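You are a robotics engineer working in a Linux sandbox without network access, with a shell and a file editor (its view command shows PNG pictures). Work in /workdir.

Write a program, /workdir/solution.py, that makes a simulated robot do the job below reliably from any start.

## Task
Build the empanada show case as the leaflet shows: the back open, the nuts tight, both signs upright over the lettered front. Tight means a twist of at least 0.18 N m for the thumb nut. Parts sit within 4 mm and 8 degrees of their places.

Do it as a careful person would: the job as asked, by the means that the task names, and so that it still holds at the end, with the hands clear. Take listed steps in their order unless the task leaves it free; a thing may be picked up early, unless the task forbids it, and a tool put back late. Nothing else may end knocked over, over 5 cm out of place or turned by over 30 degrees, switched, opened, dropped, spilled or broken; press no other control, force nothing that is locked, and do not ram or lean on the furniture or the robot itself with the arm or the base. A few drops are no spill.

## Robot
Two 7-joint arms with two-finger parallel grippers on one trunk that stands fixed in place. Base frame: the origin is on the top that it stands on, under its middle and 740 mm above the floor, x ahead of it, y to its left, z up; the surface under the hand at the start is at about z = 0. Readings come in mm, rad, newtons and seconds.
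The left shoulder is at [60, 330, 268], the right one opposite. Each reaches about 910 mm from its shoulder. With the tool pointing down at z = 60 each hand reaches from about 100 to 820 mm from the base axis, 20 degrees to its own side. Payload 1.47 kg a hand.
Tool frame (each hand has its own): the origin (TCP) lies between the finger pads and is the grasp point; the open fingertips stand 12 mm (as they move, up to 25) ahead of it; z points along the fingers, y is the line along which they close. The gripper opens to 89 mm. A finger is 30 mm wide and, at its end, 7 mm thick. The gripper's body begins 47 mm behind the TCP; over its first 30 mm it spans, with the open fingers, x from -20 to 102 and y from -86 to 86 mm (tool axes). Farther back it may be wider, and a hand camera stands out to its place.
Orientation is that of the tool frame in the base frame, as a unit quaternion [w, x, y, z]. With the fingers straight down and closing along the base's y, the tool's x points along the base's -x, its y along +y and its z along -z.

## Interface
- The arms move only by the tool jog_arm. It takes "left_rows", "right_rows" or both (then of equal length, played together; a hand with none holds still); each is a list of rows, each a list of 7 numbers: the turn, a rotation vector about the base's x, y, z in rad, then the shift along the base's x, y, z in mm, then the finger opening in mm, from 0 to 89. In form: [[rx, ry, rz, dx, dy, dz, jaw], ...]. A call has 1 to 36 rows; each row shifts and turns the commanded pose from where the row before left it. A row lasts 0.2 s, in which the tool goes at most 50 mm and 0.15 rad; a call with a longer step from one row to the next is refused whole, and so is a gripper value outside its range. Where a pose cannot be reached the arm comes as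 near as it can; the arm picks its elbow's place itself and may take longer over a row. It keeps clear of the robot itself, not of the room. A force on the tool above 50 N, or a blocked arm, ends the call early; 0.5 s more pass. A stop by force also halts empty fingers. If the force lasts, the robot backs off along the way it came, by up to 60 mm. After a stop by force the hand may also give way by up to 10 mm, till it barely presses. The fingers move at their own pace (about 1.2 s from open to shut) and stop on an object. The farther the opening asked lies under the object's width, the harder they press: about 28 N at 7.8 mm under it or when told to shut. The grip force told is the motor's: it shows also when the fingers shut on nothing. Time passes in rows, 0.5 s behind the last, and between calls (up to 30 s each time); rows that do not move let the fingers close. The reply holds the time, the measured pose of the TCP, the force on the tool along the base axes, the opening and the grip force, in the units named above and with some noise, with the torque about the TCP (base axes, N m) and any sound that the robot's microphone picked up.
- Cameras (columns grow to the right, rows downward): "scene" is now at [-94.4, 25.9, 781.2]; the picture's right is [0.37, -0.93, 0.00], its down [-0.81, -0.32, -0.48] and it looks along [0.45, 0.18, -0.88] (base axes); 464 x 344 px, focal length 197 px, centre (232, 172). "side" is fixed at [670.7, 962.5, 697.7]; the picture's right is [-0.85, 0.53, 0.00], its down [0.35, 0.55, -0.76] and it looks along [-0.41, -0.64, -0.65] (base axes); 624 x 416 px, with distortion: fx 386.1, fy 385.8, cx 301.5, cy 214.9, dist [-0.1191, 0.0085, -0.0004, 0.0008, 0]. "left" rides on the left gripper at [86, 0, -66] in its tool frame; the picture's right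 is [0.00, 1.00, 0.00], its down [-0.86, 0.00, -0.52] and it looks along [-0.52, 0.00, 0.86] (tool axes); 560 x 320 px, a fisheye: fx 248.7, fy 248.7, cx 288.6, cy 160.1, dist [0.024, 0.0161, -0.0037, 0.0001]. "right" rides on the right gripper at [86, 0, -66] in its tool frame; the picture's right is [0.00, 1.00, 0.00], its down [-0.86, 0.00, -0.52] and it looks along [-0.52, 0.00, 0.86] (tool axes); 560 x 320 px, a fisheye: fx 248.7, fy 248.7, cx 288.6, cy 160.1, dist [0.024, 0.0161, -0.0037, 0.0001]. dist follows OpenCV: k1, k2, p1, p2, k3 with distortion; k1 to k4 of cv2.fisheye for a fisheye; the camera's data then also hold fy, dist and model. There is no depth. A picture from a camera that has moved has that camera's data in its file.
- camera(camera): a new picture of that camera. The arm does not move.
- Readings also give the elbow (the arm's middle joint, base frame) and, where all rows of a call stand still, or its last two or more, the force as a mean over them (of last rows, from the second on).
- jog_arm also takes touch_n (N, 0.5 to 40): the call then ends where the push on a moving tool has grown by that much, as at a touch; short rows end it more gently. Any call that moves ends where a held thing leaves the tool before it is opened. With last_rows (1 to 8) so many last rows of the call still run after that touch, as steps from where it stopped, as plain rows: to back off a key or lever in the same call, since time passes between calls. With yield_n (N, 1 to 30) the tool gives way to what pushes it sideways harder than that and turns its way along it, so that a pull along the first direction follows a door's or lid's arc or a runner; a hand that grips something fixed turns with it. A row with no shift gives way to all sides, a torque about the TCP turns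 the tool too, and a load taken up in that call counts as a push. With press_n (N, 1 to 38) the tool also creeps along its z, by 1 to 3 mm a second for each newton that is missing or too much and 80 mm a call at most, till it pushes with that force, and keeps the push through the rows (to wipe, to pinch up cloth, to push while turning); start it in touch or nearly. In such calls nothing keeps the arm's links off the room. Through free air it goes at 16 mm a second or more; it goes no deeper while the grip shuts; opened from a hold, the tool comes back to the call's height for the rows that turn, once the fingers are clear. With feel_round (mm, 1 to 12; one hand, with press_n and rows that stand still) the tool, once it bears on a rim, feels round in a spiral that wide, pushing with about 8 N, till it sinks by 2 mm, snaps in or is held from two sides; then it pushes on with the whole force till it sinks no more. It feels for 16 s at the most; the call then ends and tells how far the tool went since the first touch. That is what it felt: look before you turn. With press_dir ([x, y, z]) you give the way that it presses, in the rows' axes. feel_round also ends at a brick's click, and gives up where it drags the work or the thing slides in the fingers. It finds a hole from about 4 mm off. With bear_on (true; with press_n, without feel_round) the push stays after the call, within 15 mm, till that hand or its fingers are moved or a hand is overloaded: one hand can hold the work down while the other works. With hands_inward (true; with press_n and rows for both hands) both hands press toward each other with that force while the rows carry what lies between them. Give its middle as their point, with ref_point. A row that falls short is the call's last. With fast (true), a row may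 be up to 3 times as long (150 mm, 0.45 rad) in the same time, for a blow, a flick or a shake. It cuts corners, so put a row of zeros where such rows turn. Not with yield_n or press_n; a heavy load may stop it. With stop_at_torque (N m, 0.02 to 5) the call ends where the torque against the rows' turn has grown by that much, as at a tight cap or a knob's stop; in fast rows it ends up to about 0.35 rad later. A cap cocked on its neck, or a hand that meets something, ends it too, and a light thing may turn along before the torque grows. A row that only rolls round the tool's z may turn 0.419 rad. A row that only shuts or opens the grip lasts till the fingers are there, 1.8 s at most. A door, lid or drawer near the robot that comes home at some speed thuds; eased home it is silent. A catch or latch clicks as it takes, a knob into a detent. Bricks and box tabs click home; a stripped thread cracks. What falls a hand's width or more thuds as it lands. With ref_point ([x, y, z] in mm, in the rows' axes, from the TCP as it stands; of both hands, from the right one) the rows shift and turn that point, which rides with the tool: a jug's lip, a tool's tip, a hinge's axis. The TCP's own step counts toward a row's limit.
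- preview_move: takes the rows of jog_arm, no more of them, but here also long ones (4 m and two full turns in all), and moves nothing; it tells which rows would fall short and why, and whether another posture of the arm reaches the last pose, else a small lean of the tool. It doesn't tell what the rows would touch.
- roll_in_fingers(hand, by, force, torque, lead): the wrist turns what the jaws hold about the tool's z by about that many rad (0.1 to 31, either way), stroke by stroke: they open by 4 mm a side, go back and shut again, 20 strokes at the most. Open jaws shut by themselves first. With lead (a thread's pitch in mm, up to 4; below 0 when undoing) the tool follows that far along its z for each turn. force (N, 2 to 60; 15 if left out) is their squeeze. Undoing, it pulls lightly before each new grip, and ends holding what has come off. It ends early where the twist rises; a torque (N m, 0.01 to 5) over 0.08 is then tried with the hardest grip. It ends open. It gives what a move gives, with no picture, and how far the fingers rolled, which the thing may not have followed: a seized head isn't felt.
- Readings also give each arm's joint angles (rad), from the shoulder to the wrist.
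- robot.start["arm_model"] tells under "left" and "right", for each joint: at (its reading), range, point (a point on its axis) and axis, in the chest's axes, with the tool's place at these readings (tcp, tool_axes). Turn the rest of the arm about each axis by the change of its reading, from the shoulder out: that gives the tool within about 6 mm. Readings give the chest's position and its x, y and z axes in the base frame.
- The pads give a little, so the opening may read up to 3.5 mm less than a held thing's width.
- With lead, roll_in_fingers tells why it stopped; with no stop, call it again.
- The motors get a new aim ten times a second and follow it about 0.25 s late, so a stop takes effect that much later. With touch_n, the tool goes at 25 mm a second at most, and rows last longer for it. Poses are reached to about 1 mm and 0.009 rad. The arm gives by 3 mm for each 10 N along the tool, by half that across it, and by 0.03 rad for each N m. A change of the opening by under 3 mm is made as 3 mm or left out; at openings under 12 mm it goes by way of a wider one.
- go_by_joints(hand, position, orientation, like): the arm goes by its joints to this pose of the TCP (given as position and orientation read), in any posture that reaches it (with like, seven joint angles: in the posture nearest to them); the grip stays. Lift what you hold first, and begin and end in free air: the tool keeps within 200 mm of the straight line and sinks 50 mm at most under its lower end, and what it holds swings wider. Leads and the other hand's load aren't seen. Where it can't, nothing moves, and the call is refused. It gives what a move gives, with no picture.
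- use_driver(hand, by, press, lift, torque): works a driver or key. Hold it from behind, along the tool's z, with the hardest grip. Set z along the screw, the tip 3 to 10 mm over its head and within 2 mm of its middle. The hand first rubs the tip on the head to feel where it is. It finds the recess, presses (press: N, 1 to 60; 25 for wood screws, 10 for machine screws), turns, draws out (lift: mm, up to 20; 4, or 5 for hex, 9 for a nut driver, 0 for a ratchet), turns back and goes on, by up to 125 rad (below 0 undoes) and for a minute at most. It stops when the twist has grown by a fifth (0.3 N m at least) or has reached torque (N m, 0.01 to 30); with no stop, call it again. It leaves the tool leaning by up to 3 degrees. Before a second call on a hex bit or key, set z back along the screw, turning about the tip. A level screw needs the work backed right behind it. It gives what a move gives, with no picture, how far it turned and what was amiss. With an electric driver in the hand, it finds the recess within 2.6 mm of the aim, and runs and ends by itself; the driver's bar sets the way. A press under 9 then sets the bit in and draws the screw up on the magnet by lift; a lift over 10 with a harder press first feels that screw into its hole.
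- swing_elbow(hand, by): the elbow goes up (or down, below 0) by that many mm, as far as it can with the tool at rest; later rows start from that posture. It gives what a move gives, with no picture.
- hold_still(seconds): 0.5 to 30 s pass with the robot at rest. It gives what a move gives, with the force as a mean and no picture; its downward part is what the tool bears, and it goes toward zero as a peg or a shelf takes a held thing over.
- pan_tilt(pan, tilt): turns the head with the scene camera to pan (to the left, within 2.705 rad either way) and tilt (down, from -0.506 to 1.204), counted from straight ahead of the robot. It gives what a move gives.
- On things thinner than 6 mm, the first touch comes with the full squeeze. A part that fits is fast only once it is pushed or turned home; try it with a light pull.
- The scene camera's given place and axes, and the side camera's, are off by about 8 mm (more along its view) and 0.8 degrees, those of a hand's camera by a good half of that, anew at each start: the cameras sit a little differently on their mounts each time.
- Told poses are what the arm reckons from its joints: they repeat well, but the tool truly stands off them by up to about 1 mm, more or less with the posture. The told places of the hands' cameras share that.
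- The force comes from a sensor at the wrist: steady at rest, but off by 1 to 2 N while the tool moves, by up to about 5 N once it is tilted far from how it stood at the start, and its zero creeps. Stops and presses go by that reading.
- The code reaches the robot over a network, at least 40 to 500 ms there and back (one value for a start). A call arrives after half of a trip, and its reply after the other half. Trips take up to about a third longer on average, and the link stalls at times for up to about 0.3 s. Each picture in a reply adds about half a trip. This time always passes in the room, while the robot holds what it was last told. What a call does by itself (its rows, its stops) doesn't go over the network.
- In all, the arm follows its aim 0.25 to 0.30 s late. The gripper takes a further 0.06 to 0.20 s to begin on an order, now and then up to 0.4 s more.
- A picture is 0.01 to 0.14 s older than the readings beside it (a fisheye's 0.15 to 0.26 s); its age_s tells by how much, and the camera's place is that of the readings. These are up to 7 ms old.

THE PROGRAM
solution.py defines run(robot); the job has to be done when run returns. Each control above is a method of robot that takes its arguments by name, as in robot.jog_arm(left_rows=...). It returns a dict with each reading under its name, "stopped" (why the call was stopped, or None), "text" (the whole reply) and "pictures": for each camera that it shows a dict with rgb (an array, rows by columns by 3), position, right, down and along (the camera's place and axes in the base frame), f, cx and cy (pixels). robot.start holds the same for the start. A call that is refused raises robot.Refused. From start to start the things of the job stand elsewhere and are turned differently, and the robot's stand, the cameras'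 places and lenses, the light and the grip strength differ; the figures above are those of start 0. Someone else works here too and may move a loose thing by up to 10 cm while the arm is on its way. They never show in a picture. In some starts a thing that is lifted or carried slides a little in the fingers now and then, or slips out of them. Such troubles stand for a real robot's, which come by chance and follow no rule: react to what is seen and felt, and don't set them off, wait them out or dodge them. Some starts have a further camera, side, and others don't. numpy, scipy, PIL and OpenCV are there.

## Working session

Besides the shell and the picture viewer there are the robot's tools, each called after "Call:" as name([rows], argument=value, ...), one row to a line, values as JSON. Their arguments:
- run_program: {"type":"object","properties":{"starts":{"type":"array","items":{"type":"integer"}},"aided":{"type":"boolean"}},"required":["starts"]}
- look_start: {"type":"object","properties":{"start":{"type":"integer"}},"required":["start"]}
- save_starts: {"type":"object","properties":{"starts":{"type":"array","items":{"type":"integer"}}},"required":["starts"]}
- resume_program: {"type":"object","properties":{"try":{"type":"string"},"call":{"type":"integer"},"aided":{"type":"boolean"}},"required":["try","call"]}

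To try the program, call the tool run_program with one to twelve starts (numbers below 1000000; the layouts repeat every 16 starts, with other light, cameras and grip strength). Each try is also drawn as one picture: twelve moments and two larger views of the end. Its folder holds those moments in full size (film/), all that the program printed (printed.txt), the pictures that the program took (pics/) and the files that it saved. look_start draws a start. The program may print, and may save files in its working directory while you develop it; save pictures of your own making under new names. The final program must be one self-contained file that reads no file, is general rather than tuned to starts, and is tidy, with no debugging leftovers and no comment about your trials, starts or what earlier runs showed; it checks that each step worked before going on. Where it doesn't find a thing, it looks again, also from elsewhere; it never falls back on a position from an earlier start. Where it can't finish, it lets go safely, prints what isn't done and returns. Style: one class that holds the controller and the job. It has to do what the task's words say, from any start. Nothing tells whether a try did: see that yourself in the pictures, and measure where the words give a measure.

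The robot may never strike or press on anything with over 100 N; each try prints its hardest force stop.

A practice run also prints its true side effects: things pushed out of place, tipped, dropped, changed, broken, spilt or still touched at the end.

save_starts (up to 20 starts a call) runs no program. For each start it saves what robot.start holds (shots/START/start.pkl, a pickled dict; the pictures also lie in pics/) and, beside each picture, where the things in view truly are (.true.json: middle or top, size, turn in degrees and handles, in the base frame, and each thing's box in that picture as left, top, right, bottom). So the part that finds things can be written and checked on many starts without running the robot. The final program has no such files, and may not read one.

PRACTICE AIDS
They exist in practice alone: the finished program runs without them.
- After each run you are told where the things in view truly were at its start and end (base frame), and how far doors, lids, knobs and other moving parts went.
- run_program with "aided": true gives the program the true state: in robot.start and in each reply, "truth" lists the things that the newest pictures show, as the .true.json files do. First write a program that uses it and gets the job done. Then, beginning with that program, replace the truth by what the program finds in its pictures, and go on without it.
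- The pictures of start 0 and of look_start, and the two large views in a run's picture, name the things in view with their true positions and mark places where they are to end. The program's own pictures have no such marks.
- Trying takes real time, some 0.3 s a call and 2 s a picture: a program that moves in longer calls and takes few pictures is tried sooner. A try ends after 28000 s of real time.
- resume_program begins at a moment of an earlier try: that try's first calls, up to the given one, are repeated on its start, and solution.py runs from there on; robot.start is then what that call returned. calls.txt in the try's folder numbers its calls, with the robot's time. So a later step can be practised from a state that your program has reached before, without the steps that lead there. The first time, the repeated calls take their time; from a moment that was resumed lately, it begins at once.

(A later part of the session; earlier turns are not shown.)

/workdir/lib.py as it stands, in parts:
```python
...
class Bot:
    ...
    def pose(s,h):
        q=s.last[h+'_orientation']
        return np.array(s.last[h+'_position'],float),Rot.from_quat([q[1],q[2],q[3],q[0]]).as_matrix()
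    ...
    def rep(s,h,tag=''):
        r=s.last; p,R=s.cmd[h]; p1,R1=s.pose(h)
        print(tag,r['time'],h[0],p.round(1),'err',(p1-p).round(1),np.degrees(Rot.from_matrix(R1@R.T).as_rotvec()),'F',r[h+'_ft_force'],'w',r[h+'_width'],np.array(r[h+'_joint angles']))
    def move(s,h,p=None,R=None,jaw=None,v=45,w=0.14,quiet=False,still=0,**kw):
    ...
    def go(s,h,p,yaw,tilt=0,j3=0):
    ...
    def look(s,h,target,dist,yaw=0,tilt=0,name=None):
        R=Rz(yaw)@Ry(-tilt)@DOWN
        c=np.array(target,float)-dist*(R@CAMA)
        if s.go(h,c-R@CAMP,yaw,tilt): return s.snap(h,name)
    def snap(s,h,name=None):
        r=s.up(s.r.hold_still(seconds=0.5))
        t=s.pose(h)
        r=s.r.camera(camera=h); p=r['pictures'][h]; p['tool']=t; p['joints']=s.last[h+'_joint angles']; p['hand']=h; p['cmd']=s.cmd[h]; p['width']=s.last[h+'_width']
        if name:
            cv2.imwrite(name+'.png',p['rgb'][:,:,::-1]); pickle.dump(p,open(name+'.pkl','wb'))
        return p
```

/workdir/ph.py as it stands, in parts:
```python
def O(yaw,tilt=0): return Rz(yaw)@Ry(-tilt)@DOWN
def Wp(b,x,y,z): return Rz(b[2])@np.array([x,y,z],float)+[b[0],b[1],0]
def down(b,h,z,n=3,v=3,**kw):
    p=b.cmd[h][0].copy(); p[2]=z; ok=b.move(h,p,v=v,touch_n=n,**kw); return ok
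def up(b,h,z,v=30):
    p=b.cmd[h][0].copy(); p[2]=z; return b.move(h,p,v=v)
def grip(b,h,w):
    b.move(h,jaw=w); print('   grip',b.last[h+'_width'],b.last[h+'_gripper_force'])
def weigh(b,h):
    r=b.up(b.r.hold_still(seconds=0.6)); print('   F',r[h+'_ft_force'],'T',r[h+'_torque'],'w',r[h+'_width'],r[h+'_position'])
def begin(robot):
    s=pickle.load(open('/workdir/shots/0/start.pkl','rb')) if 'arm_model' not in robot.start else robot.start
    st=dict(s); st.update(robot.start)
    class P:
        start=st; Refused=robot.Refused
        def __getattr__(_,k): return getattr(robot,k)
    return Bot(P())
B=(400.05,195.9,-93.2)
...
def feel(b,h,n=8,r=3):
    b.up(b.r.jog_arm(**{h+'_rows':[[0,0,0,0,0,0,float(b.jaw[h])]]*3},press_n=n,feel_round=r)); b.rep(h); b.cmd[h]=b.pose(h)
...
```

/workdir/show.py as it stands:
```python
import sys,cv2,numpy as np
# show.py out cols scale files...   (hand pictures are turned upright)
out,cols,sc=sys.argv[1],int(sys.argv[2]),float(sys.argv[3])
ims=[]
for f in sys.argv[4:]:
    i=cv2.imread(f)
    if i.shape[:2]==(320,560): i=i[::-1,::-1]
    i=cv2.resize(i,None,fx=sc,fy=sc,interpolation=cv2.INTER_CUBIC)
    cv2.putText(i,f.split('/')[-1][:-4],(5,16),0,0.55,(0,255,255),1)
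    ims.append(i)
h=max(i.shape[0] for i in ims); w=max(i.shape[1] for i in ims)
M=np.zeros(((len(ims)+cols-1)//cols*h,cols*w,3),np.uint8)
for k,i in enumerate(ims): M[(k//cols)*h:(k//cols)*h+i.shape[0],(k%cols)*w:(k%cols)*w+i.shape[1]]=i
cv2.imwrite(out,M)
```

```bash
cd /workdir; cat > lg.sh <<'E'
#!/bin/bash
sed -e 's/ \[[-0-9. ]*\]$//' $1 | grep -v "^STOPPED\|    dq" | sed -e 's/; the commanded pose now lies.*//; s/: the force on the tool changed by as much as was asked/ TOUCH/; s/  */ /g' | cut -c1-300
E
chmod +x lg.sh; ./lg.sh runs/008_start0/printed.txt | grep -v "^go\|grip " | head -100; cd runs/008_start0; ls *.png | tr '\n' ' '
```

```text
 231.9 r [332.5 97.5 200. ] err [ 0. 0.3 -0.2] [-0.16 0.17 -0.04] F [-0.2, -0.1, -0.3] w 49.6
 236.1 r [332.5 97.5 149. ] err [ 0. 0.1 -0.3] [-0.16 0. -0.04] F [-0.5, -0.3, 0.0] w 49.6
 237.8 r [332.5 97.5 149. ] err [0.1 0.2 1.2] [-0.16 0. -0.04] F [-0.3, -0.3, 0.0] w 24.0
 F [-0.4, -0.1, 0.2] T [0.01, -0.09, 0.0] w 24.0 [332.6, 97.7, 150.2]
 TEXT ['the right tool went since the first touch: [0.3, -0.9, -6.9]', 'stopped in row 3 (right hand): it sank and bears again, or is held from two sides; the commanded pose is now the measured one']
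 243.9 r [332.5 97.5 149. ] err [ 0.6 -0.8 -5.7] [ 0. 0.16 -0.04] F [-1.0, 0.0, 0.6] w 24.0
 F [-1.0, -0.3, 0.0] T [-0.07, -0.08, 0.0] w 24.0 [333.2, 96.8, 143.2]
 246.4 r [333.1 96.7 143.3] err [ 0.1 0.1 -0.1] [0. 0. 0.] F [-0.8, 0.0, -0.2] w 44.4
 247.9 r [333.1 96.7 260. ] err [-0.1 -0.1 0.4] [-0. -0.16 -0. ] F [-0.6, 0.0, -0.5] w 44.4
 257.7 l [130.7 -37.2 165. ] err [ 0.5 0.2 -0.5] [0.07 0.09 0.15] F [-0.2, -0.1, -0.2] w 50.0
 261.5 l [130.7 -37.2 122. ] err [-0.3 -0.1 -0.4] [-0.01 0.16 -0.01] F [0.1, -0.2, 0.2] w 50.0
 263.1 l [130.7 -37.2 122. ] err [-0.3 -0.1 -0.3] [-0.01 0.16 -0.01] F [-0.1, -0.2, 0.2] w 24.0
 266.3 l [130.7 -37.2 170. ] err [-0.2 0.6 0.1] [-0.01 0.16 -0.01] F [0.0, -0.1, -1.5] w 24.0
 268.1 l [130.7 -37.2 320. ] err [-0. 0. 0.2] [-0.01 0.16 -0.01] F [-0.1, -0.2, -1.0] w 24.0
 273.0 l [467.5 292.1 290. ] err [-0. 0. 0.2] [0.17 0.16 0.2 ] F [-0.4, -0.1, -1.1] w 24.0
 276.9 l [467.5 292.1 270. ] err [-0.4 0.7 -0.2] [-0.08 0.08 0.2 ] F [-0.2, 0.9, -1.0] w 24.0
 F [-0.3, 1.1, -1.4] T [0.16, 0.02, 0.0] w 24.0 [467.2, 292.6, 269.8]
 283.0 l [467.5 292.1 165. ] err [-0.2 1.5 0.6] [-0.16 0. 0.28] F [0.1, 3.7, -0.3] w 24.0
 F [0.3, 3.6, -0.6] T [0.04, -0.01, 0.0] w 24.0 [467.2, 293.6, 165.5]
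 285.5 l [466.9 293.6 160. ] err [ 0.2 0.3 -0.6] [-0.24 0.09 0.2 ] F [-0.6, 1.1, -1.2] w 24.0
 F [-0.1, 0.3, -1.5] T [-0.03, -0.02, 0.01] w 24.0 [467.4, 293.9, 159.6]
 TEXT ["stopped in row 7 (left hand) TOUCH
 288.7 l [466.9 293.6 135. ] err [ 0.3 0.4 12.3] [-0.16 0. 0.2 ] F [-0.5, -0.1, 0.2] w 24.0
 F [-0.1, 0.0, -0.1] T [0.01, 0.0, 0.0] w 24.0 [467.2, 294.0, 147.3]
 TEXT ['the left tool went since the first touch: [-0.9, 0.6, -7.2]', 'stopped in row 3 (left hand): it sank and bears again, or is held from two sides; the commanded pose is now the measured one']
 296.8 l [467.2 294. 147.3] err [-0.7 0.4 -7. ] [ 0. 0.16 -0.65] F [-0.7, 0.0, 0.5] w 24.0
 299.3 l [466.5 294.4 140.3] err [ 0.3 0. -0.1] [-0.08 -0.08 0. ] F [-0.2, -0.2, 0.0] w 44.4
 301.4 l [466.5 294.4 330. ] err [0.2 0.4 0.6] [-0.01 -0.16 -0.08] F [0.0, 0.2, -0.1] w 44.4
 305.8 l [141.5 -96.2 165. ] err [-0.1 -0.7 -0.4] [ 0.09 -0.07 0.15] F [-0.1, -0.3, 0.0] w 49.6
 309.5 l [141.5 -96.2 122. ] err [-0.1 0. -0.2] [ 0.09 -0.07 0.15] F [-0.1, 0.0, -0.1] w 49.6
 311.0 l [141.5 -96.2 122. ] err [-0.1 0. -0.1] [ 0.09 -0.07 0.15] F [0.0, -0.1, 0.0] w 24.0
 314.1 l [141.5 -96.2 170. ] err [-0.5 0.2 0.7] [ 0.09 -0.07 0.15] F [0.0, -0.2, -1.1] w 24.0
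 315.8 l [141.5 -96.2 320. ] err [-0.1 0.6 -0.5] [ 0.25 -0.06 0.15] F [0.0, -0.3, -1.2] w 24.0
 320.3 l [343.8 301.2 290. ] err [-0. -0. -0.6] [-0.11 0.23 -0.12] F [-0.2, -0.3, -1.2] w 24.0
 324.3 l [343.8 301.2 270. ] err [-0. -0.1 0. ] [-0.11 0.23 -0.12] F [0.3, -0.3, -1.4] w 24.0
 F [0.1, -0.3, -1.4] T [0.03, 0.01, 0.0] w 24.0 [343.8, 301.1, 269.7]
 330.4 l [343.8 301.2 165. ] err [ 0.3 -0.5 0.2] [-0.11 0.23 -0.12] F [0.3, -0.4, -1.3] w 24.0
 F [0.1, -0.5, -1.2] T [0.05, 0.01, 0.0] w 24.0 [344.1, 300.7, 165.4]
 332.8 l [344.5 300.5 160. ] err [-0.8 0.5 -0.5] [-0.11 0.23 -0.12] F [-0.1, -0.2, -0.9] w 24.0
 F [-0.1, -0.1, -0.9] T [0.0, -0.01, 0.0] w 24.0 [343.7, 301.0, 159.7]
 TEXT ["stopped in row 9 (left hand) TOUCH
 336.5 l [344.5 300.5 135. ] err [-0.4 -0.1 6. ] [ 0.01 0.23 -0.12] F [-0.3, -0.3, 0.3] w 24.0
 F [0.0, -0.4, 0.2] T [0.07, 0.01, 0.0] w 24.0 [344.1, 300.4, 141.0]
 340.2 l [344.1 300.4 141. ] err [ 0. 0. -0.1] [-0. -0.11 0. ] F [0.1, -0.3, 0.0] w 44.4
 342.3 l [344.1 300.4 330. ] err [ 0.7 -0.1 0. ] [-0.12 -0.11 0. ] F [-0.2, -0.4, -0.3] w 44.4
 360.4 l [146. 488. 170.] err [ 0.2 0.1 -0.4] [0. 0. 0.08] F [-0.2, -0.4, 0.0] w 29.6
 364.3 l [146. 488. 121.] err [-0.2 0.2 0. ] [ 0.16 -0.04 0.08] F [0.2, -0.4, -0.2] w 29.6
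 366.0 l [146. 488. 121.] err [-0.3 0. -0.4] [ 0.16 -0.04 0.08] F [0.1, -0.4, -0.2] w 4.0
 368.9 l [146. 488. 150.] err [ 0.1 -0.2 0. ] [ 0.16 -0.04 0.08] F [0.0, -0.3, -1.1] w 4.0
 370.7 l [146. 488. 330.] err [ 0. -0.3 -0.4] [0. 0. 0.08] F [0.2, -0.2, -0.7] w 4.0
 F [0.2, -0.3, -0.7] T [0.03, 0.03, -0.01] w 4.0 [146.1, 487.8, 329.4]
 394.9 l [394.4 94.1 270. ] err [0. 0.1 0.1] [ 0.12 0.23 -0.12] F [-0.1, -0.2, -1.3] w 4.0
 398.9 l [394.4 94.1 250. ] err [0.4 0. 0. ] [ 0.12 0.23 -0.12] F [0.3, -0.1, -0.7] w 4.0
 F [0.0, -0.2, -0.7] T [-0.02, 0.02, 0.01] w 4.0 [394.8, 94.2, 250.1]
 TEXT ["stopped in row 24 (left hand) TOUCH
 405.6 l [394.4 94.1 132. ] err [ 0.7 -0.6 7.6] [ 0.12 0.11 -0.12] F [0.1, -0.6, 0.0] w 4.0
 F [0.1, -0.5, 0.1] T [0.04, -0.02, 0.0] w 4.0 [394.8, 94.2, 139.6]
 409.3 l [395.1 93.5 139.6] err [-0.3 0.7 0. ] [0. 0. 0.] F [0.0, -0.3, 0.0] w 24.8
 411.4 l [395.1 93.5 330. ] err [-0.9 0.9 0.3] [0. 0. 0.] F [0.0, -0.3, -0.2] w 24.8
 416.0 l [154. 589. 170.] err [-0.1 0.4 -0.2] [ 0.1 0.06 -0.02] F [-0.1, -0.6, 0.1] w 30.0
 419.9 l [154. 589. 121.] err [ 0. -0.2 -0.5] [0.1 0.06 0.08] F [0.3, -0.3, -0.4] w 30.0
 421.6 l [154. 589. 121.] err [ 0.1 -0.2 -0.5] [0. 0. 0.08] F [0.3, -0.5, -0.1] w 4.0
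 424.5 l [154. 589. 150.] err [ 0.1 0. -0.3] [0.1 0.06 0.08] F [0.0, -0.3, -0.5] w 4.0
 426.4 l [154. 589. 330.] err [-0.5 -0.7 -0.3] [-0.06 0.1 0.08] F [0.0, -0.4, -0.8] w 4.0
 F [0.1, -0.7, -1.0] T [0.1, 0.01, -0.01] w 4.0 [153.6, 588.6, 329.7]
 450.1 l [405.7 297.7 270. ] err [ 0.1 -0. -0.3] [ 0.22 -0.24 -0.12] F [-0.2, -0.3, -0.7] w 4.0
 TEXT ["stopped in row 5 (left hand) TOUCH
 453.0 l [405.7 297.7 250. ] err [ 0.6 -0.1 14.3] [ 0.22 -0.46 -0.12] F [0.0, -0.2, -0.4] w 4.0
 TEXT ['the left tool went since the first touch: [-0.5, -0.4, -1.7]']
 471.6 l [406.3 297.6 264.3] err [-0.5 -0.8 -1.4] [-0.14 -0.8 0.91] F [-0.5, -1.0, 4.3] w 4.0
 F [-0.4, -0.8, 4.5] T [0.07, -0.24, -0.01] w 4.0 [405.7, 296.3, 262.9]
 TEXT ["stopped in row 2 (left hand) TOUCH
 473.8 l [405.8 296.8 132. ] err [ -0.3 -0.2 131. ] [ 0.24 -0. -0.57] F [-0.1, -0.8, 0.4] w 4.0
 F [0.0, -0.4, -0.2] T [0.07, -0.02, 0.02] w 4.0 [405.1, 297.0, 262.8]
 477.5 l [405.5 296.6 263. ] err [-0.2 0.4 -0.2] [-0.22 0.12 -0.46] F [-0.1, -0.4, -0.4] w 24.8
 478.8 l [405.5 296.6 330. ] err [-1. 0.3 -0.7] [-0.22 0.01 -0.46] F [-0.2, -0.2, -0.2] w 24.8
 482.5 l [208. 504. 170.] err [-0.2 -0.2 -0.2] [-0.06 0.1 -0.18] F [0.3, -0.8, -0.2] w 30.0
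 486.5 l [208. 504. 121.] err [ 0.1 0.1 -0.6] [-0.06 0.1 -0.18] F [-0.1, -0.3, -0.2] w 30.0
 487.9 l [208. 504. 121.] err [ 0.2 0.1 -0.7] [-0.06 0.1 -0.18] F [0.1, -0.4, -0.1] w 4.0
 490.9 l [208. 504. 150.] err [ 0. -0.4 0.2] [-0.06 0.1 -0.18] F [0.1, -0.5, -1.5] w 4.0
 492.7 l [208. 504. 330.] err [-0.4 -0.6 -0.5] [-0.06 0.1 -0.18] F [-0.2, -0.5, -1.3] w 4.0
 F [-0.1, -0.5, -1.3] T [0.06, -0.01, -0.01] w 4.0 [207.7, 503.6, 329.3]
 TEXT ['heard: thud, thud', 'stopped (left hand): the held thing left the tool; the commanded pose is now the measured one']
 515.0 l [338.1 199.4 270. ] err [ -4.5 -36.9 0.3] [ 0.12 0.11 160.1 ] F [-0.1, -0.2, 0.2] w 0.0
 518.9 l [338.1 199.4 250. ] err [ -5. -36.6 0.3] [ 0.12 0.11 160.1 ] F [-0.2, -0.5, -0.1] w 0.0
 F [-0.3, -0.5, -0.1] T [0.07, -0.04, 0.01] w 0.0 [333.2, 162.7, 250.6]
 525.6 l [338.1 199.4 132. ] err [ -4.9 -37. 0.8] [ 0.12 0.11 160.1 ] F [0.0, -0.3, 0.0] w 0.0
 F [-0.1, -0.3, -0.2] T [0.04, -0.01, 0.0] w 0.0 [333.3, 162.3, 133.0]
 529.3 l [338.1 199.4 132. ] err [ -4.9 -37.1 1. ] [ -0.11 0.12 160.1 ] F [-0.2, -0.6, -0.1] w 24.8
 531.4 l [338.1 199.4 330. ] err [ -5.6 -36.6 0.9] [ -0.22 0.24 160.1 ] F [-0.2, -0.5, -0.1] w 24.8
film.png high0.png lp0.png lp1.png lp2.png lq0.png lq1.png lq2.png pane_grip0.png pane_grip1.png pane_grip2.png pane_held0.png pane_held1.png pane_held2.png pane_in0.png pane_in1.png pane_in2.png pane_over0.png pane_over1.png pane_over2.png pane_pre0.png pane_pre1.png pane_pre2.png pane_show0a.png pane_show0b.png pane_show1a.png pane_show1b.png pane_show2a.png pane_show2b.png pane_stuck1.png post_grip2.png post_grip3.png post_held2.png post_held3.png post_in2.png post_in3.png post_over2.png post_over3.png post_pre2.png post_pre3.png 
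```

```bash
cd /workdir/runs/008_start0; python ../../show.py ../../v/a.png 3 1.0 lp0.png lp1.png lp2.png pane_pre0.png pane_held0.png pane_show0a.png pane_over0.png pane_in0.png pane_stuck1.png pane_held2.png pane_show2a.png lq0.png
```

```text
(no output)
```

View /workdir/v/a.png

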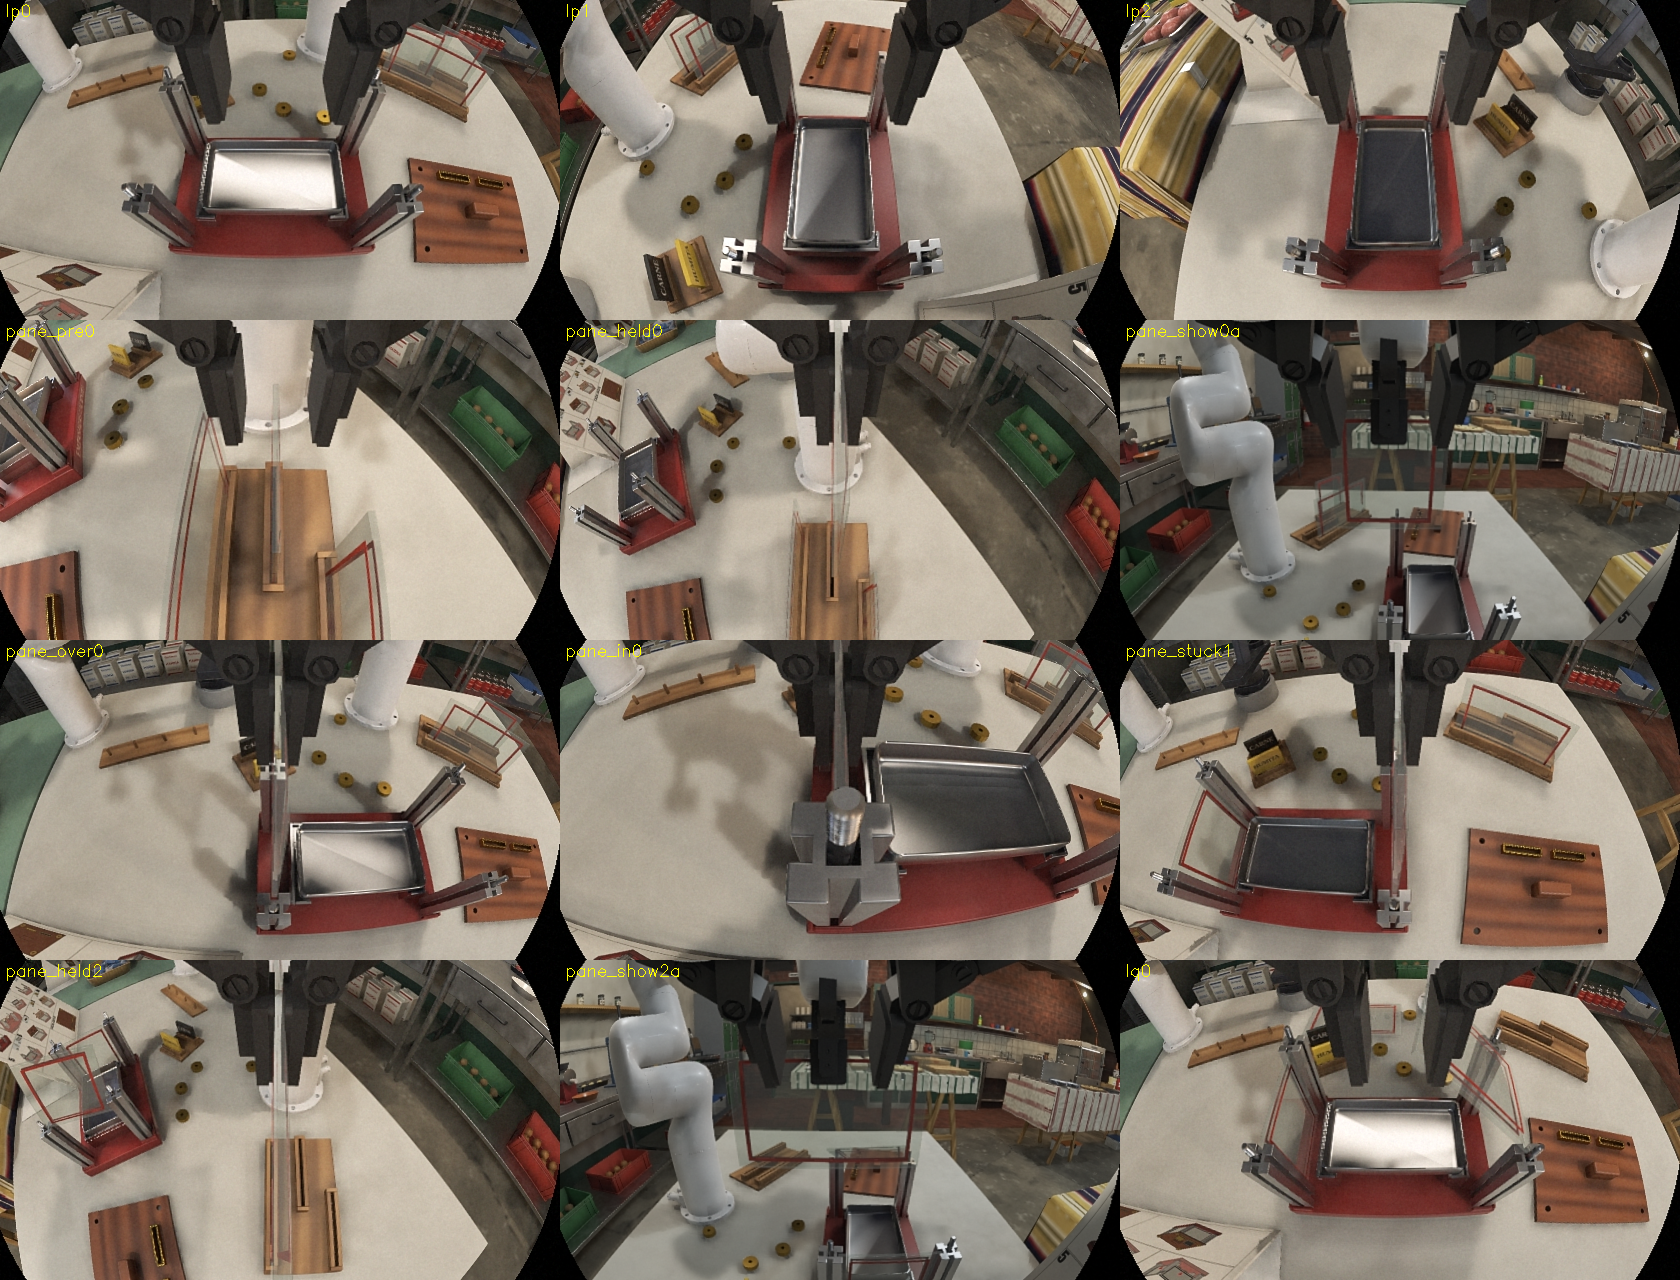

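```bash
cd /workdir; grep -n "" runs/008_start0/calls.txt | awk '$2>350 && $2<360' | head -20; head -2 runs/008_start0/calls.txt; cat >> ph.py <<'E'
def pane2(b,k,p,yaw,x,y,dy,half):
    h='left'; b.jaw[h]=30
    b.go(h,(*p,330),yaw); up(b,h,170); down(b,h,121,v=5); grip(b,h,0)
    up(b,h,150,v=6); up(b,h,330); b.snap(h,f'pane_held{k}')
    b.go(h,Wp(B,x,y,330),B[2]+dy)
    R0=O(B[2]+dy); ax=R0[:,0]; a=np.degrees(6/(2*half))
    def at(s,z,tilt,**kw):
        R=Rot.from_rotvec(np.radians(tilt)*np.cross([0,0,1],ax)).as_matrix()@R0
        corner=Wp(B,x,y,z)+ax*(half+s)
        return b.move(h,corner-R@[half,0,113],R,**kw)
    at(-2,153,a,v=30); weigh(b,h); b.snap(h,f'pane_over{k}')
    at(-2,142.5,a,v=2,touch_n=2); weigh(b,h); b.snap(h,f'pane_corner{k}')
    for s in (-1,0,1,2,3):
        at(s,142.5,a,quiet=True); weigh(b,h)
    at(1.2,142.5,a); weigh(b,h)
    at(1.2,140,0,v=1.5,touch_n=2); weigh(b,h); at(0.5,120,0,v=3,touch_n=3); weigh(b,h); at(0,20,0,v=5,touch_n=5); weigh(b,h)
    b.snap(h,f'pane_in{k}'); grip(b,h,25); up(b,h,330)
E
cat > ex2.py <<'E'
def run(robot):
    b=begin(robot); h='left'
    pane2(b,0,(146,488.5),-121,102,0,-90,54.5)
    pane2(b,1,(154,589.5),-121,-102,0,-90,54.5)
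    pane2(b,2,(208,504.5),-121,0,-62,0,94.5)
    b.look('left',Wp(B,0,0,100),250,-183,0,'lq0');b.look('left',Wp(B,0,0,100),250,-273,0,'lq1');b.look('left',Wp(B,0,0,100),250,-93,0,'lq2')
    b.jaw[h]=50
    b.go(h,(456,511.5,250),-103); up(b,h,80); b.snap(h,'roof_pre'); down(b,h,33,v=5); grip(b,h,0); b.snap(h,'roof_grip'); up(b,h,250); weigh(b,h); b.snap(h,'roof_held')
    b.move(h,Wp(B,0,0,250),O(B[2])); up(b,h,210); b.snap(h,'roof_over'); down(b,h,170,n=4,v=2); weigh(b,h); b.snap(h,'roof_in')
    if b.pose(h)[0][2]>184: feel(b,h)
    grip(b,h,50); up(b,h,300)
    b.look('left',Wp(B,0,0,150),200,-183,0,'lr0');b.look('left',Wp(B,0,0,150),200,-273,0,'lr1');b.look('left',Wp(B,0,0,150),200,-93,0,'lr2')
E
cat lib.py ph.py ex2.py > solution.py
```

```text
231:231 350.2 s camera
232:232 354.3 s go_by_joints
233:233 355.5 s hold_still
234:234 355.6 s camera
235:235 358.5 s go_by_joints
1 3.7 s go_by_joints
2 9.9 s go_by_joints
```

Call:
resume_program(try="008_start0", call=233)

```text
start 0: the program ran to its end; ended at 573 s after 158 calls; force stops 0; side effects: none; picture: runs/009_start0/film.png
truly, at the start (base frame, mm): show case base middle [400.0, 195.0, 84.0], turned -93.0 degrees; tea light middle [331.0, 29.0, 8.0], turned -100.0 degrees; tea light middle [449.0, 29.0, 8.0], turned -87.0 degrees; warming tray middle [391.0, -110.0, 10.0], turned -112.0 degrees; slotted post middle [130.0, -38.0, 68.0], turned -79.0 degrees; slotted post middle [141.0, -97.0, 68.0], turned -79.0 degrees; slotted post middle [152.0, -156.0, 68.0], turned -79.0 degrees; slotted post middle [164.0, -215.0, 68.0], turned -79.0 degrees; long pane middle [208.0, 504.0, 67.0], turned -121.0 degrees; short pane middle [146.0, 488.0, 67.0], turned -121.0 degrees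; short pane middle [154.0, 589.0, 67.0], turned -121.0 degrees; show case roof middle [456.0, 511.0, 17.0], turned -103.0 degrees; black flavour sign middle [189.0, 78.0, 30.0], turned -63.0 degrees; yellow flavour sign middle [232.0, 100.0, 30.0], turned -63.0 degrees; thumb nut middle [102.0, 246.0, 7.0], turned -112.0 degrees; thumb nut middle [252.0, 221.0, 7.0], turned -89.0 degrees
truly, at the end (base frame, mm): show case base middle [399.0, 195.0, 84.0], turned -93.0 degrees; warming tray middle [399.0, 197.0, 63.0], turned -93.0 degrees; slotted post middle [467.0, 294.0, 94.0], turned -93.0 degrees; slotted post middle [343.0, 300.0, 87.0], turned -1.0 degrees; slotted post middle [333.0, 97.0, 87.0], turned 87.0 degrees; slotted post middle [457.0, 90.0, 87.0], turned 87.0 degrees; long pane middle [339.0, 199.0, 86.0], turned -93.0 degrees; short pane middle [396.0, 93.0, 86.0], turned 177.0 degrees; short pane middle [406.0, 298.0, 86.0], turned 177.0 degrees; show case roof middle [399.0, 195.0, 168.0], turned -93.0 degrees; black flavour sign middle [189.0, 78.0, 30.0], turned -63.0 degrees; yellow flavour sign middle [232.0, 100.0, 30.0], turned -63.0 degrees; thumb nut middle [102.0, 246.0, 7.0], turned -112.0 degrees; thumb nut middle [252.0, 221.0, 7.0], turned -89.0 degrees; thumb nut middle [272.0, 286.0, 7.0], turned -123.0 degrees; thumb nut middle [203.0, 184.0, 7.0], turned -102.0 degrees
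.04  2.36  0.01  0.65  0.91]
 533.7 l [456.  511.5  33. ] err [ 0.2 -0.5 -0.5] [0.02 0.16 0.09] F [-0.1, -0.1, -0.4] w 50.0 [-0.39  0.25 -0.04  2.38  0.02  0.52  0.91]
 535.4 l [456.  511.5  33. ] err [ 0.  -0.4  0.8] [ 0.16 -0.02  0.09] F [-0.5, -0.7, 0.9] w 20.0 [-0.39  0.25 -0.04  2.38  0.02  0.52  0.91]
   grip 20.0 28.0
 538.9 l [456.  511.5 250. ] err [-0.3 -0.3  0.2] [0.   0.   0.09] F [0.0, -0.4, -2.5] w 20.0 [-0.38 -0.13 -0.05  2.12 -0.01  1.15  0.92]
   F [-0.1, -0.2, -2.3] T [0.02, -0.02, 0.0] w 20.0 [455.8, 511.3, 249.9]
 543.8 l [400.  195.9 250. ] err [-0.2 -0.9  0.3] [-0.16  0.17  0.12] F [0.2, -0.2, -2.6] w 20.0 [-0.15 -0.41  0.46  2.33  0.2   1.19  1.72]
 544.8 l [400.  195.9 210. ] err [-0.7 -0.7  0.2] [-0.16  0.17  0.2 ] F [0.2, -0.5, -2.5] w 20.0 [-0.15 -0.38  0.48  2.42  0.2   1.06  1.73]
   TEXT ["stopped in row 8 (left hand): the force on the tool changed by as much as was asked; the commanded pose now lies on the row's line, as far along as the tool got"]
STOPPED stopped in row 8 (left hand): the force on the tool changed by as much as was asked; the commanded pose now lies on the row's line, as far along as the tool got
 548.2 l [400.  195.9 170. ] err [-0.4 -0.5 30.7] [-0.08  0.08  0.2 ] F [-0.2, -0.8, -2.2] w 20.0 [-0.15 -0.36  0.49  2.44  0.2   1.03  1.73]
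   F [-0.2, -0.6, -2.5] T [0.08, -0.04, 0.0] w 20.0 [399.9, 195.3, 200.9]
   TEXT ['the left tool went since the first touch: [1.5, -1.0, -11.7]', 'stopped in row 3 (left hand): it sank and bears again, or is held from two sides; the commanded pose is now the measured one']
 557.1 l [399.7 195.4 200.7] err [  2.5  -0.8 -16.1] [ 2.79 -1.61  0.57] F [-0.3, -0.5, -1.9] w 20.0 [-0.16 -0.34  0.54  2.47  0.14  0.96  1.8 ]
 558.6 l [402.2 194.6 184.6] err [ 0.3 -0.1 -0.1] [ 0.    0.   -0.08] F [-0.1, -0.7, -0.1] w 49.6 [-0.16 -0.34  0.54  2.47  0.14  0.96  1.8 ]
   grip 49.6 0.0
 560.0 l [402.2 194.6 300. ] err [0.1 0.1 0.3] [-0.08 -0.08 -0.  ] F [-0.3, 0.1, -0.2] w 49.6 [-0.16 -0.44  0.47  2.21  0.14  1.31  1.76]
go 562.5 l [417.7 195.  255. ] err [-0.3 -0.6 -0.4] [0.01 0.23 0.02] F [-0.1, -0.4, -0.2] w 49.6 [ 0.34 -0.31  0.02  2.28  0.01  1.18  0.3 ]
go 566.3 l [399.1 178.2 255. ] err [ 0.1  0.3 -0.5] [ 0.08 -0.08 -0.24] F [-0.1, -0.5, 0.0] w 49.6 [ 0.43 -0.35 -0.01  2.31 -0.01  1.18 -1.2 ]
go 571.8 l [401.  213.6 255. ] err [-0.1  0.2 -0.3] [-0.16  0.    0.08] F [-0.3, -0.5, 0.0] w 49.6 [ 0.29 -0.39  0.03  2.35  0.02  1.18  1.83]
    dq [-0.04 -0.    0.03  0.    0.02 -0.   -0.01]
```

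```bash
cd /workdir; ./lg.sh runs/009_start0/printed.txt | grep -v "^go\|grip " | grep "^ F\|TEXT" | head -60; cd runs/009_start0;  python ../../show.py ../../v/a.png 3 1.0 pane_over0.png pane_corner1.png pane_corner2.png lq0.png lq1.png roof_pre.png roof_held.png roof_over.png roof_in.png lr0.png lr1.png lr2.png
```

```text
 F [0.1, -0.2, -0.5] T [0.02, 0.01, 0.0] w 4.0 [398.3, 94.0, 268.7]
 F [-0.3, -0.3, -1.1] T [0.02, -0.03, 0.0] w 4.0 [398.4, 94.1, 258.5]
 F [-0.1, -0.5, -0.9] T [0.06, -0.01, -0.01] w 4.0 [399.6, 93.7, 258.1]
 F [0.2, -0.4, -0.9] T [0.06, 0.05, -0.01] w 4.0 [400.6, 94.0, 257.9]
 F [0.0, -0.3, -0.9] T [0.04, 0.03, 0.0] w 4.0 [401.8, 93.4, 258.0]
 F [-0.1, -0.5, -0.6] T [0.06, 0.01, -0.01] w 4.0 [401.8, 93.4, 257.9]
 F [-2.4, 0.1, -1.2] T [0.09, 0.31, 0.02] w 4.0 [402.7, 93.0, 257.8]
 F [-0.2, -0.2, -0.8] T [0.02, 0.0, 0.0] w 4.0 [401.9, 93.6, 257.9]
 F [0.0, 0.0, -0.5] T [0.0, 0.03, 0.0] w 4.0 [395.8, 94.0, 252.9]
 F [-0.2, -0.3, -0.6] T [0.03, 0.02, -0.01] w 4.0 [395.6, 94.1, 232.2]
 TEXT ["stopped in row 21 (left hand) TOUCH
 F [0.2, -0.5, -0.2] T [0.06, 0.03, 0.01] w 4.0 [395.6, 93.8, 139.3]
 F [0.1, -0.5, -1.0] T [0.07, 0.02, -0.01] w 4.0 [409.9, 297.5, 268.8]
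 F [0.0, -0.6, -0.8] T [0.07, -0.01, -0.01] w 4.0 [410.0, 297.5, 257.9]
 F [0.2, -0.6, -0.9] T [0.05, 0.02, 0.0] w 4.0 [411.0, 297.9, 257.7]
 F [-0.5, -0.2, -0.6] T [0.01, 0.05, -0.01] w 4.0 [411.9, 297.2, 258.3]
 F [-1.9, -0.2, -0.6] T [-0.02, 0.21, -0.02] w 4.0 [412.4, 297.5, 257.9]
 F [-3.4, 0.1, 0.3] T [0.04, 0.26, 0.0] w 4.0 [412.8, 297.1, 257.7]
 F [-4.2, 0.0, -0.3] T [0.04, 0.39, -0.01] w 4.0 [413.3, 297.3, 257.8]
 F [-2.7, 0.1, -0.6] T [0.0, 0.25, 0.0] w 4.0 [412.7, 297.5, 257.4]
 F [-1.1, -0.6, -0.6] T [-0.03, 0.18, -0.01] w 4.0 [406.5, 297.9, 252.3]
 F [-0.6, -0.6, -1.2] T [0.03, -0.02, 0.01] w 4.0 [406.0, 297.7, 232.8]
 TEXT ["stopped in row 21 (left hand) TOUCH
 F [-0.2, -0.3, 0.3] T [0.03, 0.02, 0.0] w 4.0 [406.2, 297.6, 139.6]
 F [-0.2, -0.4, -1.0] T [0.05, -0.02, 0.0] w 4.0 [338.0, 201.0, 269.0]
 F [0.2, -0.2, -1.2] T [0.02, 0.03, 0.0] w 4.0 [338.1, 200.7, 257.9]
 F [0.2, -0.4, -1.3] T [0.05, 0.04, 0.0] w 4.0 [337.7, 201.6, 257.6]
 F [0.1, -0.1, -1.1] T [0.01, 0.02, 0.0] w 4.0 [338.2, 203.0, 257.9]
 F [0.1, -0.4, -1.3] T [0.02, 0.02, 0.0] w 4.0 [338.0, 203.9, 257.7]
 F [0.1, -2.4, -0.9] T [-0.13, 0.0, -0.01] w 4.0 [338.2, 204.8, 258.0]
 F [-0.5, -3.7, -0.6] T [-0.2, 0.03, 0.02] w 4.0 [338.7, 205.2, 257.9]
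 F [-0.2, -0.4, -1.7] T [0.02, 0.06, 0.02] w 4.0 [338.8, 204.1, 257.9]
 F [0.0, -0.4, -1.2] T [0.03, 0.03, 0.01] w 4.0 [338.8, 200.9, 252.3]
 F [-0.1, -0.4, -1.2] T [0.04, 0.07, 0.03] w 4.0 [338.2, 200.3, 232.5]
 TEXT ["stopped in row 21 (left hand) TOUCH
 F [-0.3, -0.3, -0.2] T [0.05, 0.03, 0.03] w 4.0 [338.6, 199.9, 139.4]
 F [-0.1, -0.2, -2.3] T [0.02, -0.02, 0.0] w 20.0 [455.8, 511.3, 249.9]
 TEXT ["stopped in row 8 (left hand) TOUCH
 F [-0.2, -0.6, -2.5] T [0.08, -0.04, 0.0] w 20.0 [399.9, 195.3, 200.9]
 TEXT ['the left tool went since the first touch: [1.5, -1.0, -11.7]', 'stopped in row 3 (left hand): it sank and bears again, or is held from two sides; the commanded pose is now the measured one']
```

View /workdir/v/a.png

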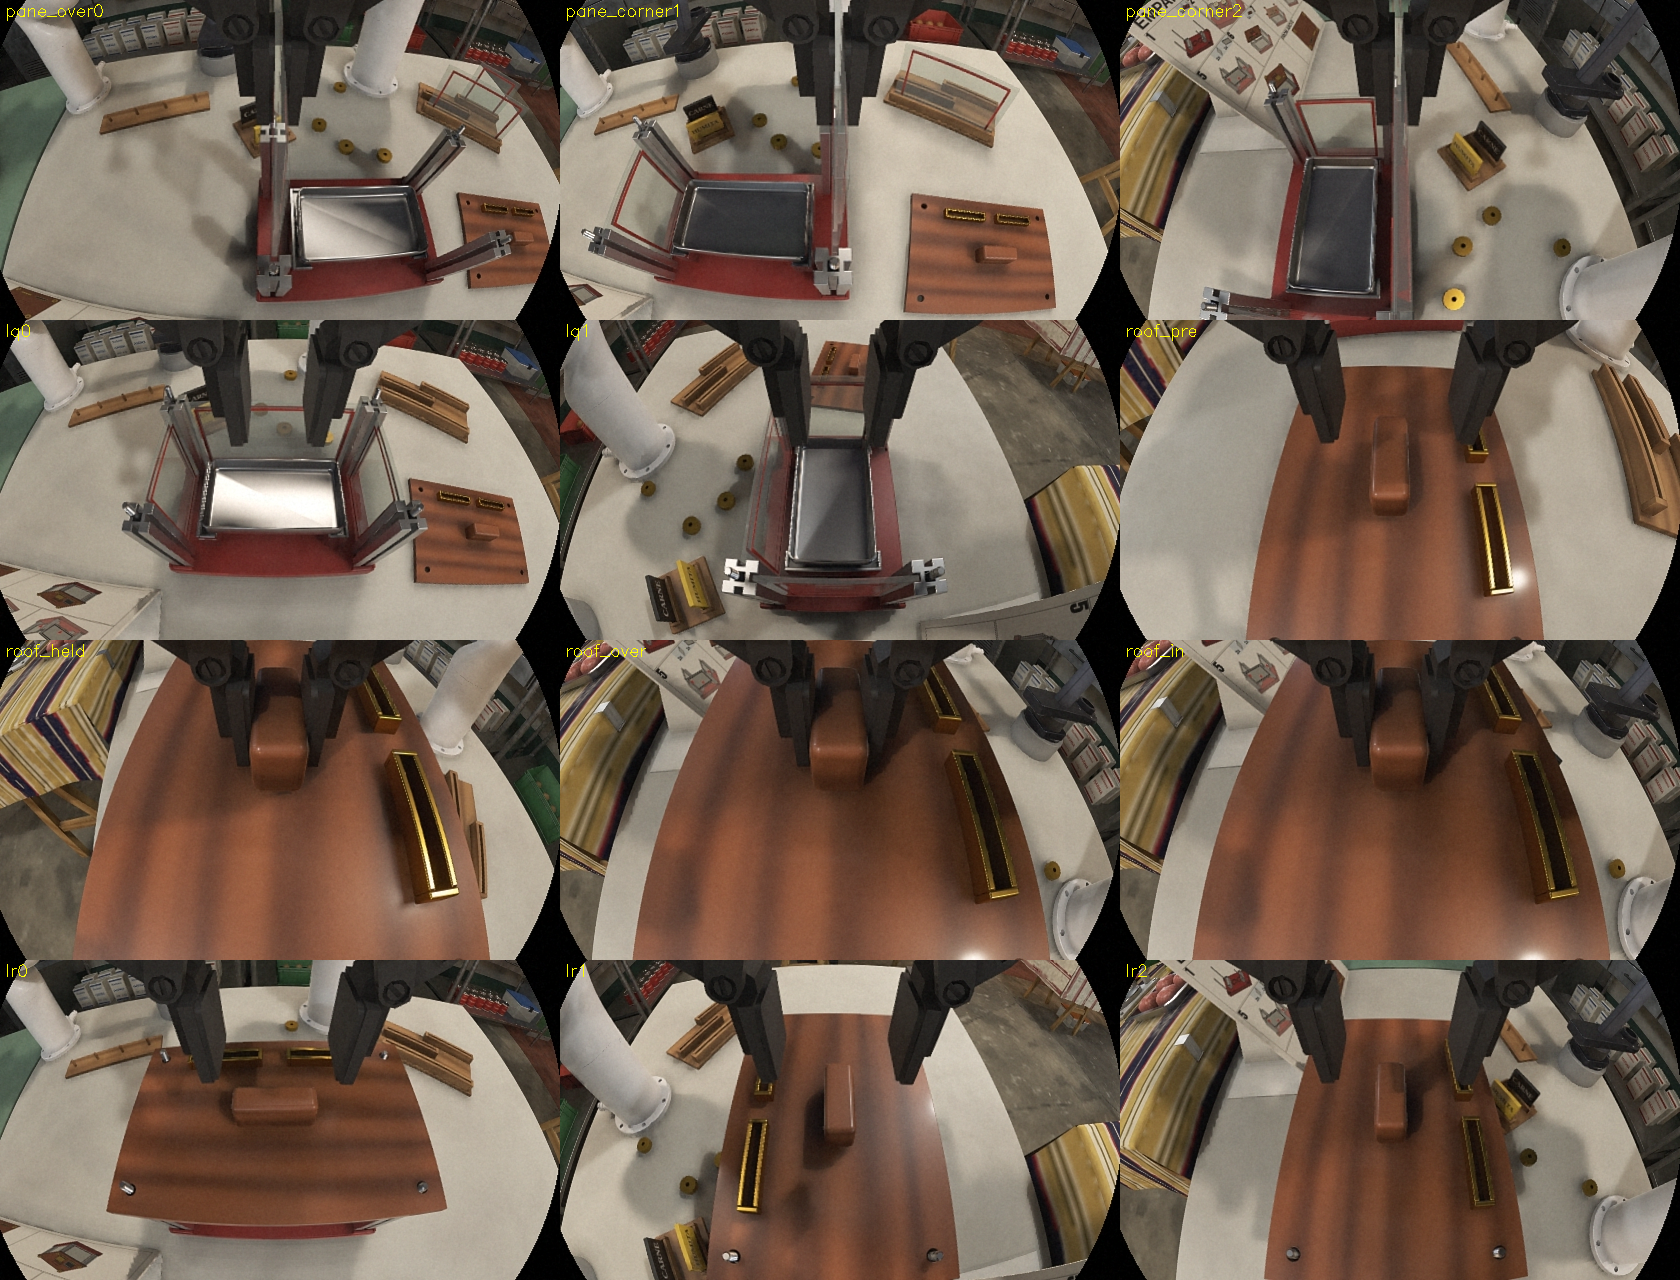

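```bash
cd /workdir; tail -1 runs/009_start0/calls.txt; cat >> ph.py <<'E'
def roll(b,h,**kw):
    r=b.up(b.r.roll_in_fingers(hand=h,**kw)); b.cmd[h]=b.pose(h); b.jaw[h]=r[h+'_width']; b.rep(h,'roll'); print({k:v for k,v in r.items() if not k.startswith(('left_','right_','chest','head','text'))}); return r
E
cat > ex2.py <<'E'
def run(robot):
    b=begin(robot); h='left'; B=(399.6,195.6,-93.2)
    b.jaw[h]=46
    b.go(h,(252.4,221.8,260),-183); up(b,h,60); b.snap(h,'nut_pre'); down(b,h,29,v=5); grip(b,h,20); b.snap(h,'nut_grip'); up(b,h,260); weigh(b,h); b.snap(h,'nut_held')
    b.move(h,Wp(B,102,-62,260)); up(b,h,204); b.snap(h,'nut_over'); down(b,h,175,v=1.5,n=3); weigh(b,h); b.snap(h,'nut_on')
    feel(b,h,6,3); weigh(b,h); b.snap(h,'nut_felt')
    for k in range(4):
        roll(b,h,by=6.28,lead=1.0,force=15,torque=0.3); weigh(b,h); b.snap(h,f'nut_roll{k}')
E
cat lib.py ph.py ex2.py > solution.py
```

```text
391 573.0 s camera
```

Call:
resume_program(try="009_start0", call=390)

```text
start 0: the program ran to its end; ended at 732 s after 40 calls; force stops 1, the hardest at 52 N; side effects: none; picture: runs/010_start0/film.png
truly, at the start (base frame, mm): show case base middle [400.0, 195.0, 84.0], turned -93.0 degrees; tea light middle [331.0, 29.0, 8.0], turned -100.0 degrees; tea light middle [449.0, 29.0, 8.0], turned -87.0 degrees; warming tray middle [391.0, -110.0, 10.0], turned -112.0 degrees; slotted post middle [130.0, -38.0, 68.0], turned -79.0 degrees; slotted post middle [141.0, -97.0, 68.0], turned -79.0 degrees; slotted post middle [152.0, -156.0, 68.0], turned -79.0 degrees; slotted post middle [164.0, -215.0, 68.0], turned -79.0 degrees; long pane middle [208.0, 504.0, 67.0], turned -121.0 degrees; short pane middle [146.0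, 488.0, 67.0], turned -121.0 degrees; short pane middle [154.0, 589.0, 67.0], turned -121.0 degrees; show case roof middle [456.0, 511.0, 17.0], turned -103.0 degrees; black flavour sign middle [189.0, 78.0, 30.0], turned -63.0 degrees; yellow flavour sign middle [232.0, 100.0, 30.0], turned -63.0 degrees; thumb nut middle [102.0, 246.0, 7.0], turned -112.0 degrees; thumb nut middle [252.0, 221.0, 7.0], turned -89.0 degrees
truly, at the end (base frame, mm): show case base middle [399.0, 195.0, 84.0], turned -93.0 degrees; warming tray middle [398.0, 197.0, 63.0], turned -93.0 degrees; slotted post middle [467.0, 294.0, 87.0], turned -93.0 degrees; slotted post middle [343.0, 301.0, 87.0], turned -1.0 degrees; slotted post middle [332.0, 97.0, 87.0], turned 87.0 degrees; slotted post middle [455.0, 91.0, 87.0], turned 84.0 degrees; long pane middle [337.0, 199.0, 86.0], turned -93.0 degrees; short pane middle [146.0, 487.0, 67.0], turned -121.0 degrees; short pane middle [405.0, 297.0, 86.0], turned 177.0 degrees; show case roof middle [398.0, 194.0, 164.0], turned -93.0 degrees; black flavour sign middle [189.0, 78.0, 30.0], turned -63.0 degrees; yellow flavour sign middle [232.0, 100.0, 30.0], turned -63.0 degrees; thumb nut middle [102.0, 246.0, 7.0], turned -112.0 degrees; thumb nut middle [252.0, 221.0, 7.0], turned -89.0 degrees; thumb nut middle [272.0, 286.0, 7.0], turned -123.0 degrees; thumb nut middle [203.0, 184.0, 7.0], turned -102.0 degrees
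]
   TEXT ['the left tool went since the first touch: [-0.2, 1.7, -0.7]', 'stops so far: 1, the hardest at 52 N']
 616.1 l [332.   97.7 182.5] err [ 0.2  1.2 -0.6] [ 0.02 -0.09  1.27] F [0.9, -0.1, 5.9] w 19.6 [ 1.44 -0.53 -0.67  2.6  -0.52  0.91  1.12]
   TEXT ['stops so far: 1, the hardest at 52 N']
   F [0.6, -0.2, 5.9] T [0.12, 0.02, -0.03] w 19.6 [332.2, 98.9, 181.9]
   TEXT ['stops so far: 1, the hardest at 52 N']
   TEXT ['stops so far: 1, the hardest at 52 N', 'fingers rolled: 6.283', 'strokes: 3']
roll 639.2 l [328.9  97.2 183.3] err [0. 0. 0.] [0. 0. 0.] F [-0.3, -0.6, -0.1] w 12.8 [ 1.52 -0.57 -0.73  2.6  -0.58  0.94 -1.99]
{'stopped': None, 'time': 639.2, 'stops so far': '1, the hardest at 52 N', 'fingers rolled': 6.283, 'strokes': 3, 'pictures': {}}
   TEXT ['stops so far: 1, the hardest at 52 N']
   F [-0.1, -0.5, -0.3] T [0.07, -0.03, 0.01] w 12.8 [328.9, 97.2, 183.3]
   TEXT ['stops so far: 1, the hardest at 52 N']
   TEXT ['stops so far: 1, the hardest at 52 N', 'fingers rolled: 6.283', 'strokes: 3']
roll 669.6 l [328.8  97.  184.8] err [0. 0. 0.] [0. 0. 0.] F [-0.1, -0.5, 0.2] w 12.8 [ 1.15 -0.45 -0.38  2.61 -0.34  0.87 -2.18]
{'stopped': None, 'time': 669.6, 'stops so far': '1, the hardest at 52 N', 'fingers rolled': 6.283, 'strokes': 3, 'pictures': {}}
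   TEXT ['stops so far: 1, the hardest at 52 N']
   F [0.0, -0.7, 0.1] T [0.1, -0.01, 0.01] w 12.8 [328.8, 97.0, 184.8]
   TEXT ['stops so far: 1, the hardest at 52 N']
   TEXT ['stops so far: 1, the hardest at 52 N', 'fingers rolled: 6.283', 'strokes: 3']
roll 699.2 l [328.1  97.  186. ] err [0. 0. 0.] [0. 0. 0.] F [-0.1, -0.5, 0.0] w 12.8 [ 1.11 -0.45 -0.34  2.61 -0.3   0.87 -2.21]
{'stopped': None, 'time': 699.2, 'stops so far': '1, the hardest at 52 N', 'fingers rolled': 6.283, 'strokes': 3, 'pictures': {}}
   TEXT ['stops so far: 1, the hardest at 52 N']
   F [-0.1, -0.5, -0.3] T [0.06, -0.01, 0.01] w 12.8 [328.1, 97.0, 186.0]
   TEXT ['stops so far: 1, the hardest at 52 N']
   TEXT ['stops so far: 1, the hardest at 52 N', 'fingers rolled: 6.283', 'strokes: 3']
roll 729.5 l [328.9  97.1 187. ] err [0. 0. 0.] [0. 0. 0.] F [0.0, -0.4, -0.1] w 12.8 [ 1.1  -0.45 -0.32  2.6  -0.31  0.87 -2.2 ]
{'stopped': None, 'time': 729.5, 'stops so far': '1, the hardest at 52 N', 'fingers rolled': 6.283, 'strokes': 3, 'pictures': {}}
   TEXT ['stops so far: 1, the hardest at 52 N']
   F [0.0, -0.4, -0.1] T [0.04, -0.01, 0.0] w 12.8 [328.9, 97.1, 187.0]
   TEXT ['stops so far: 1, the hardest at 52 N']
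```

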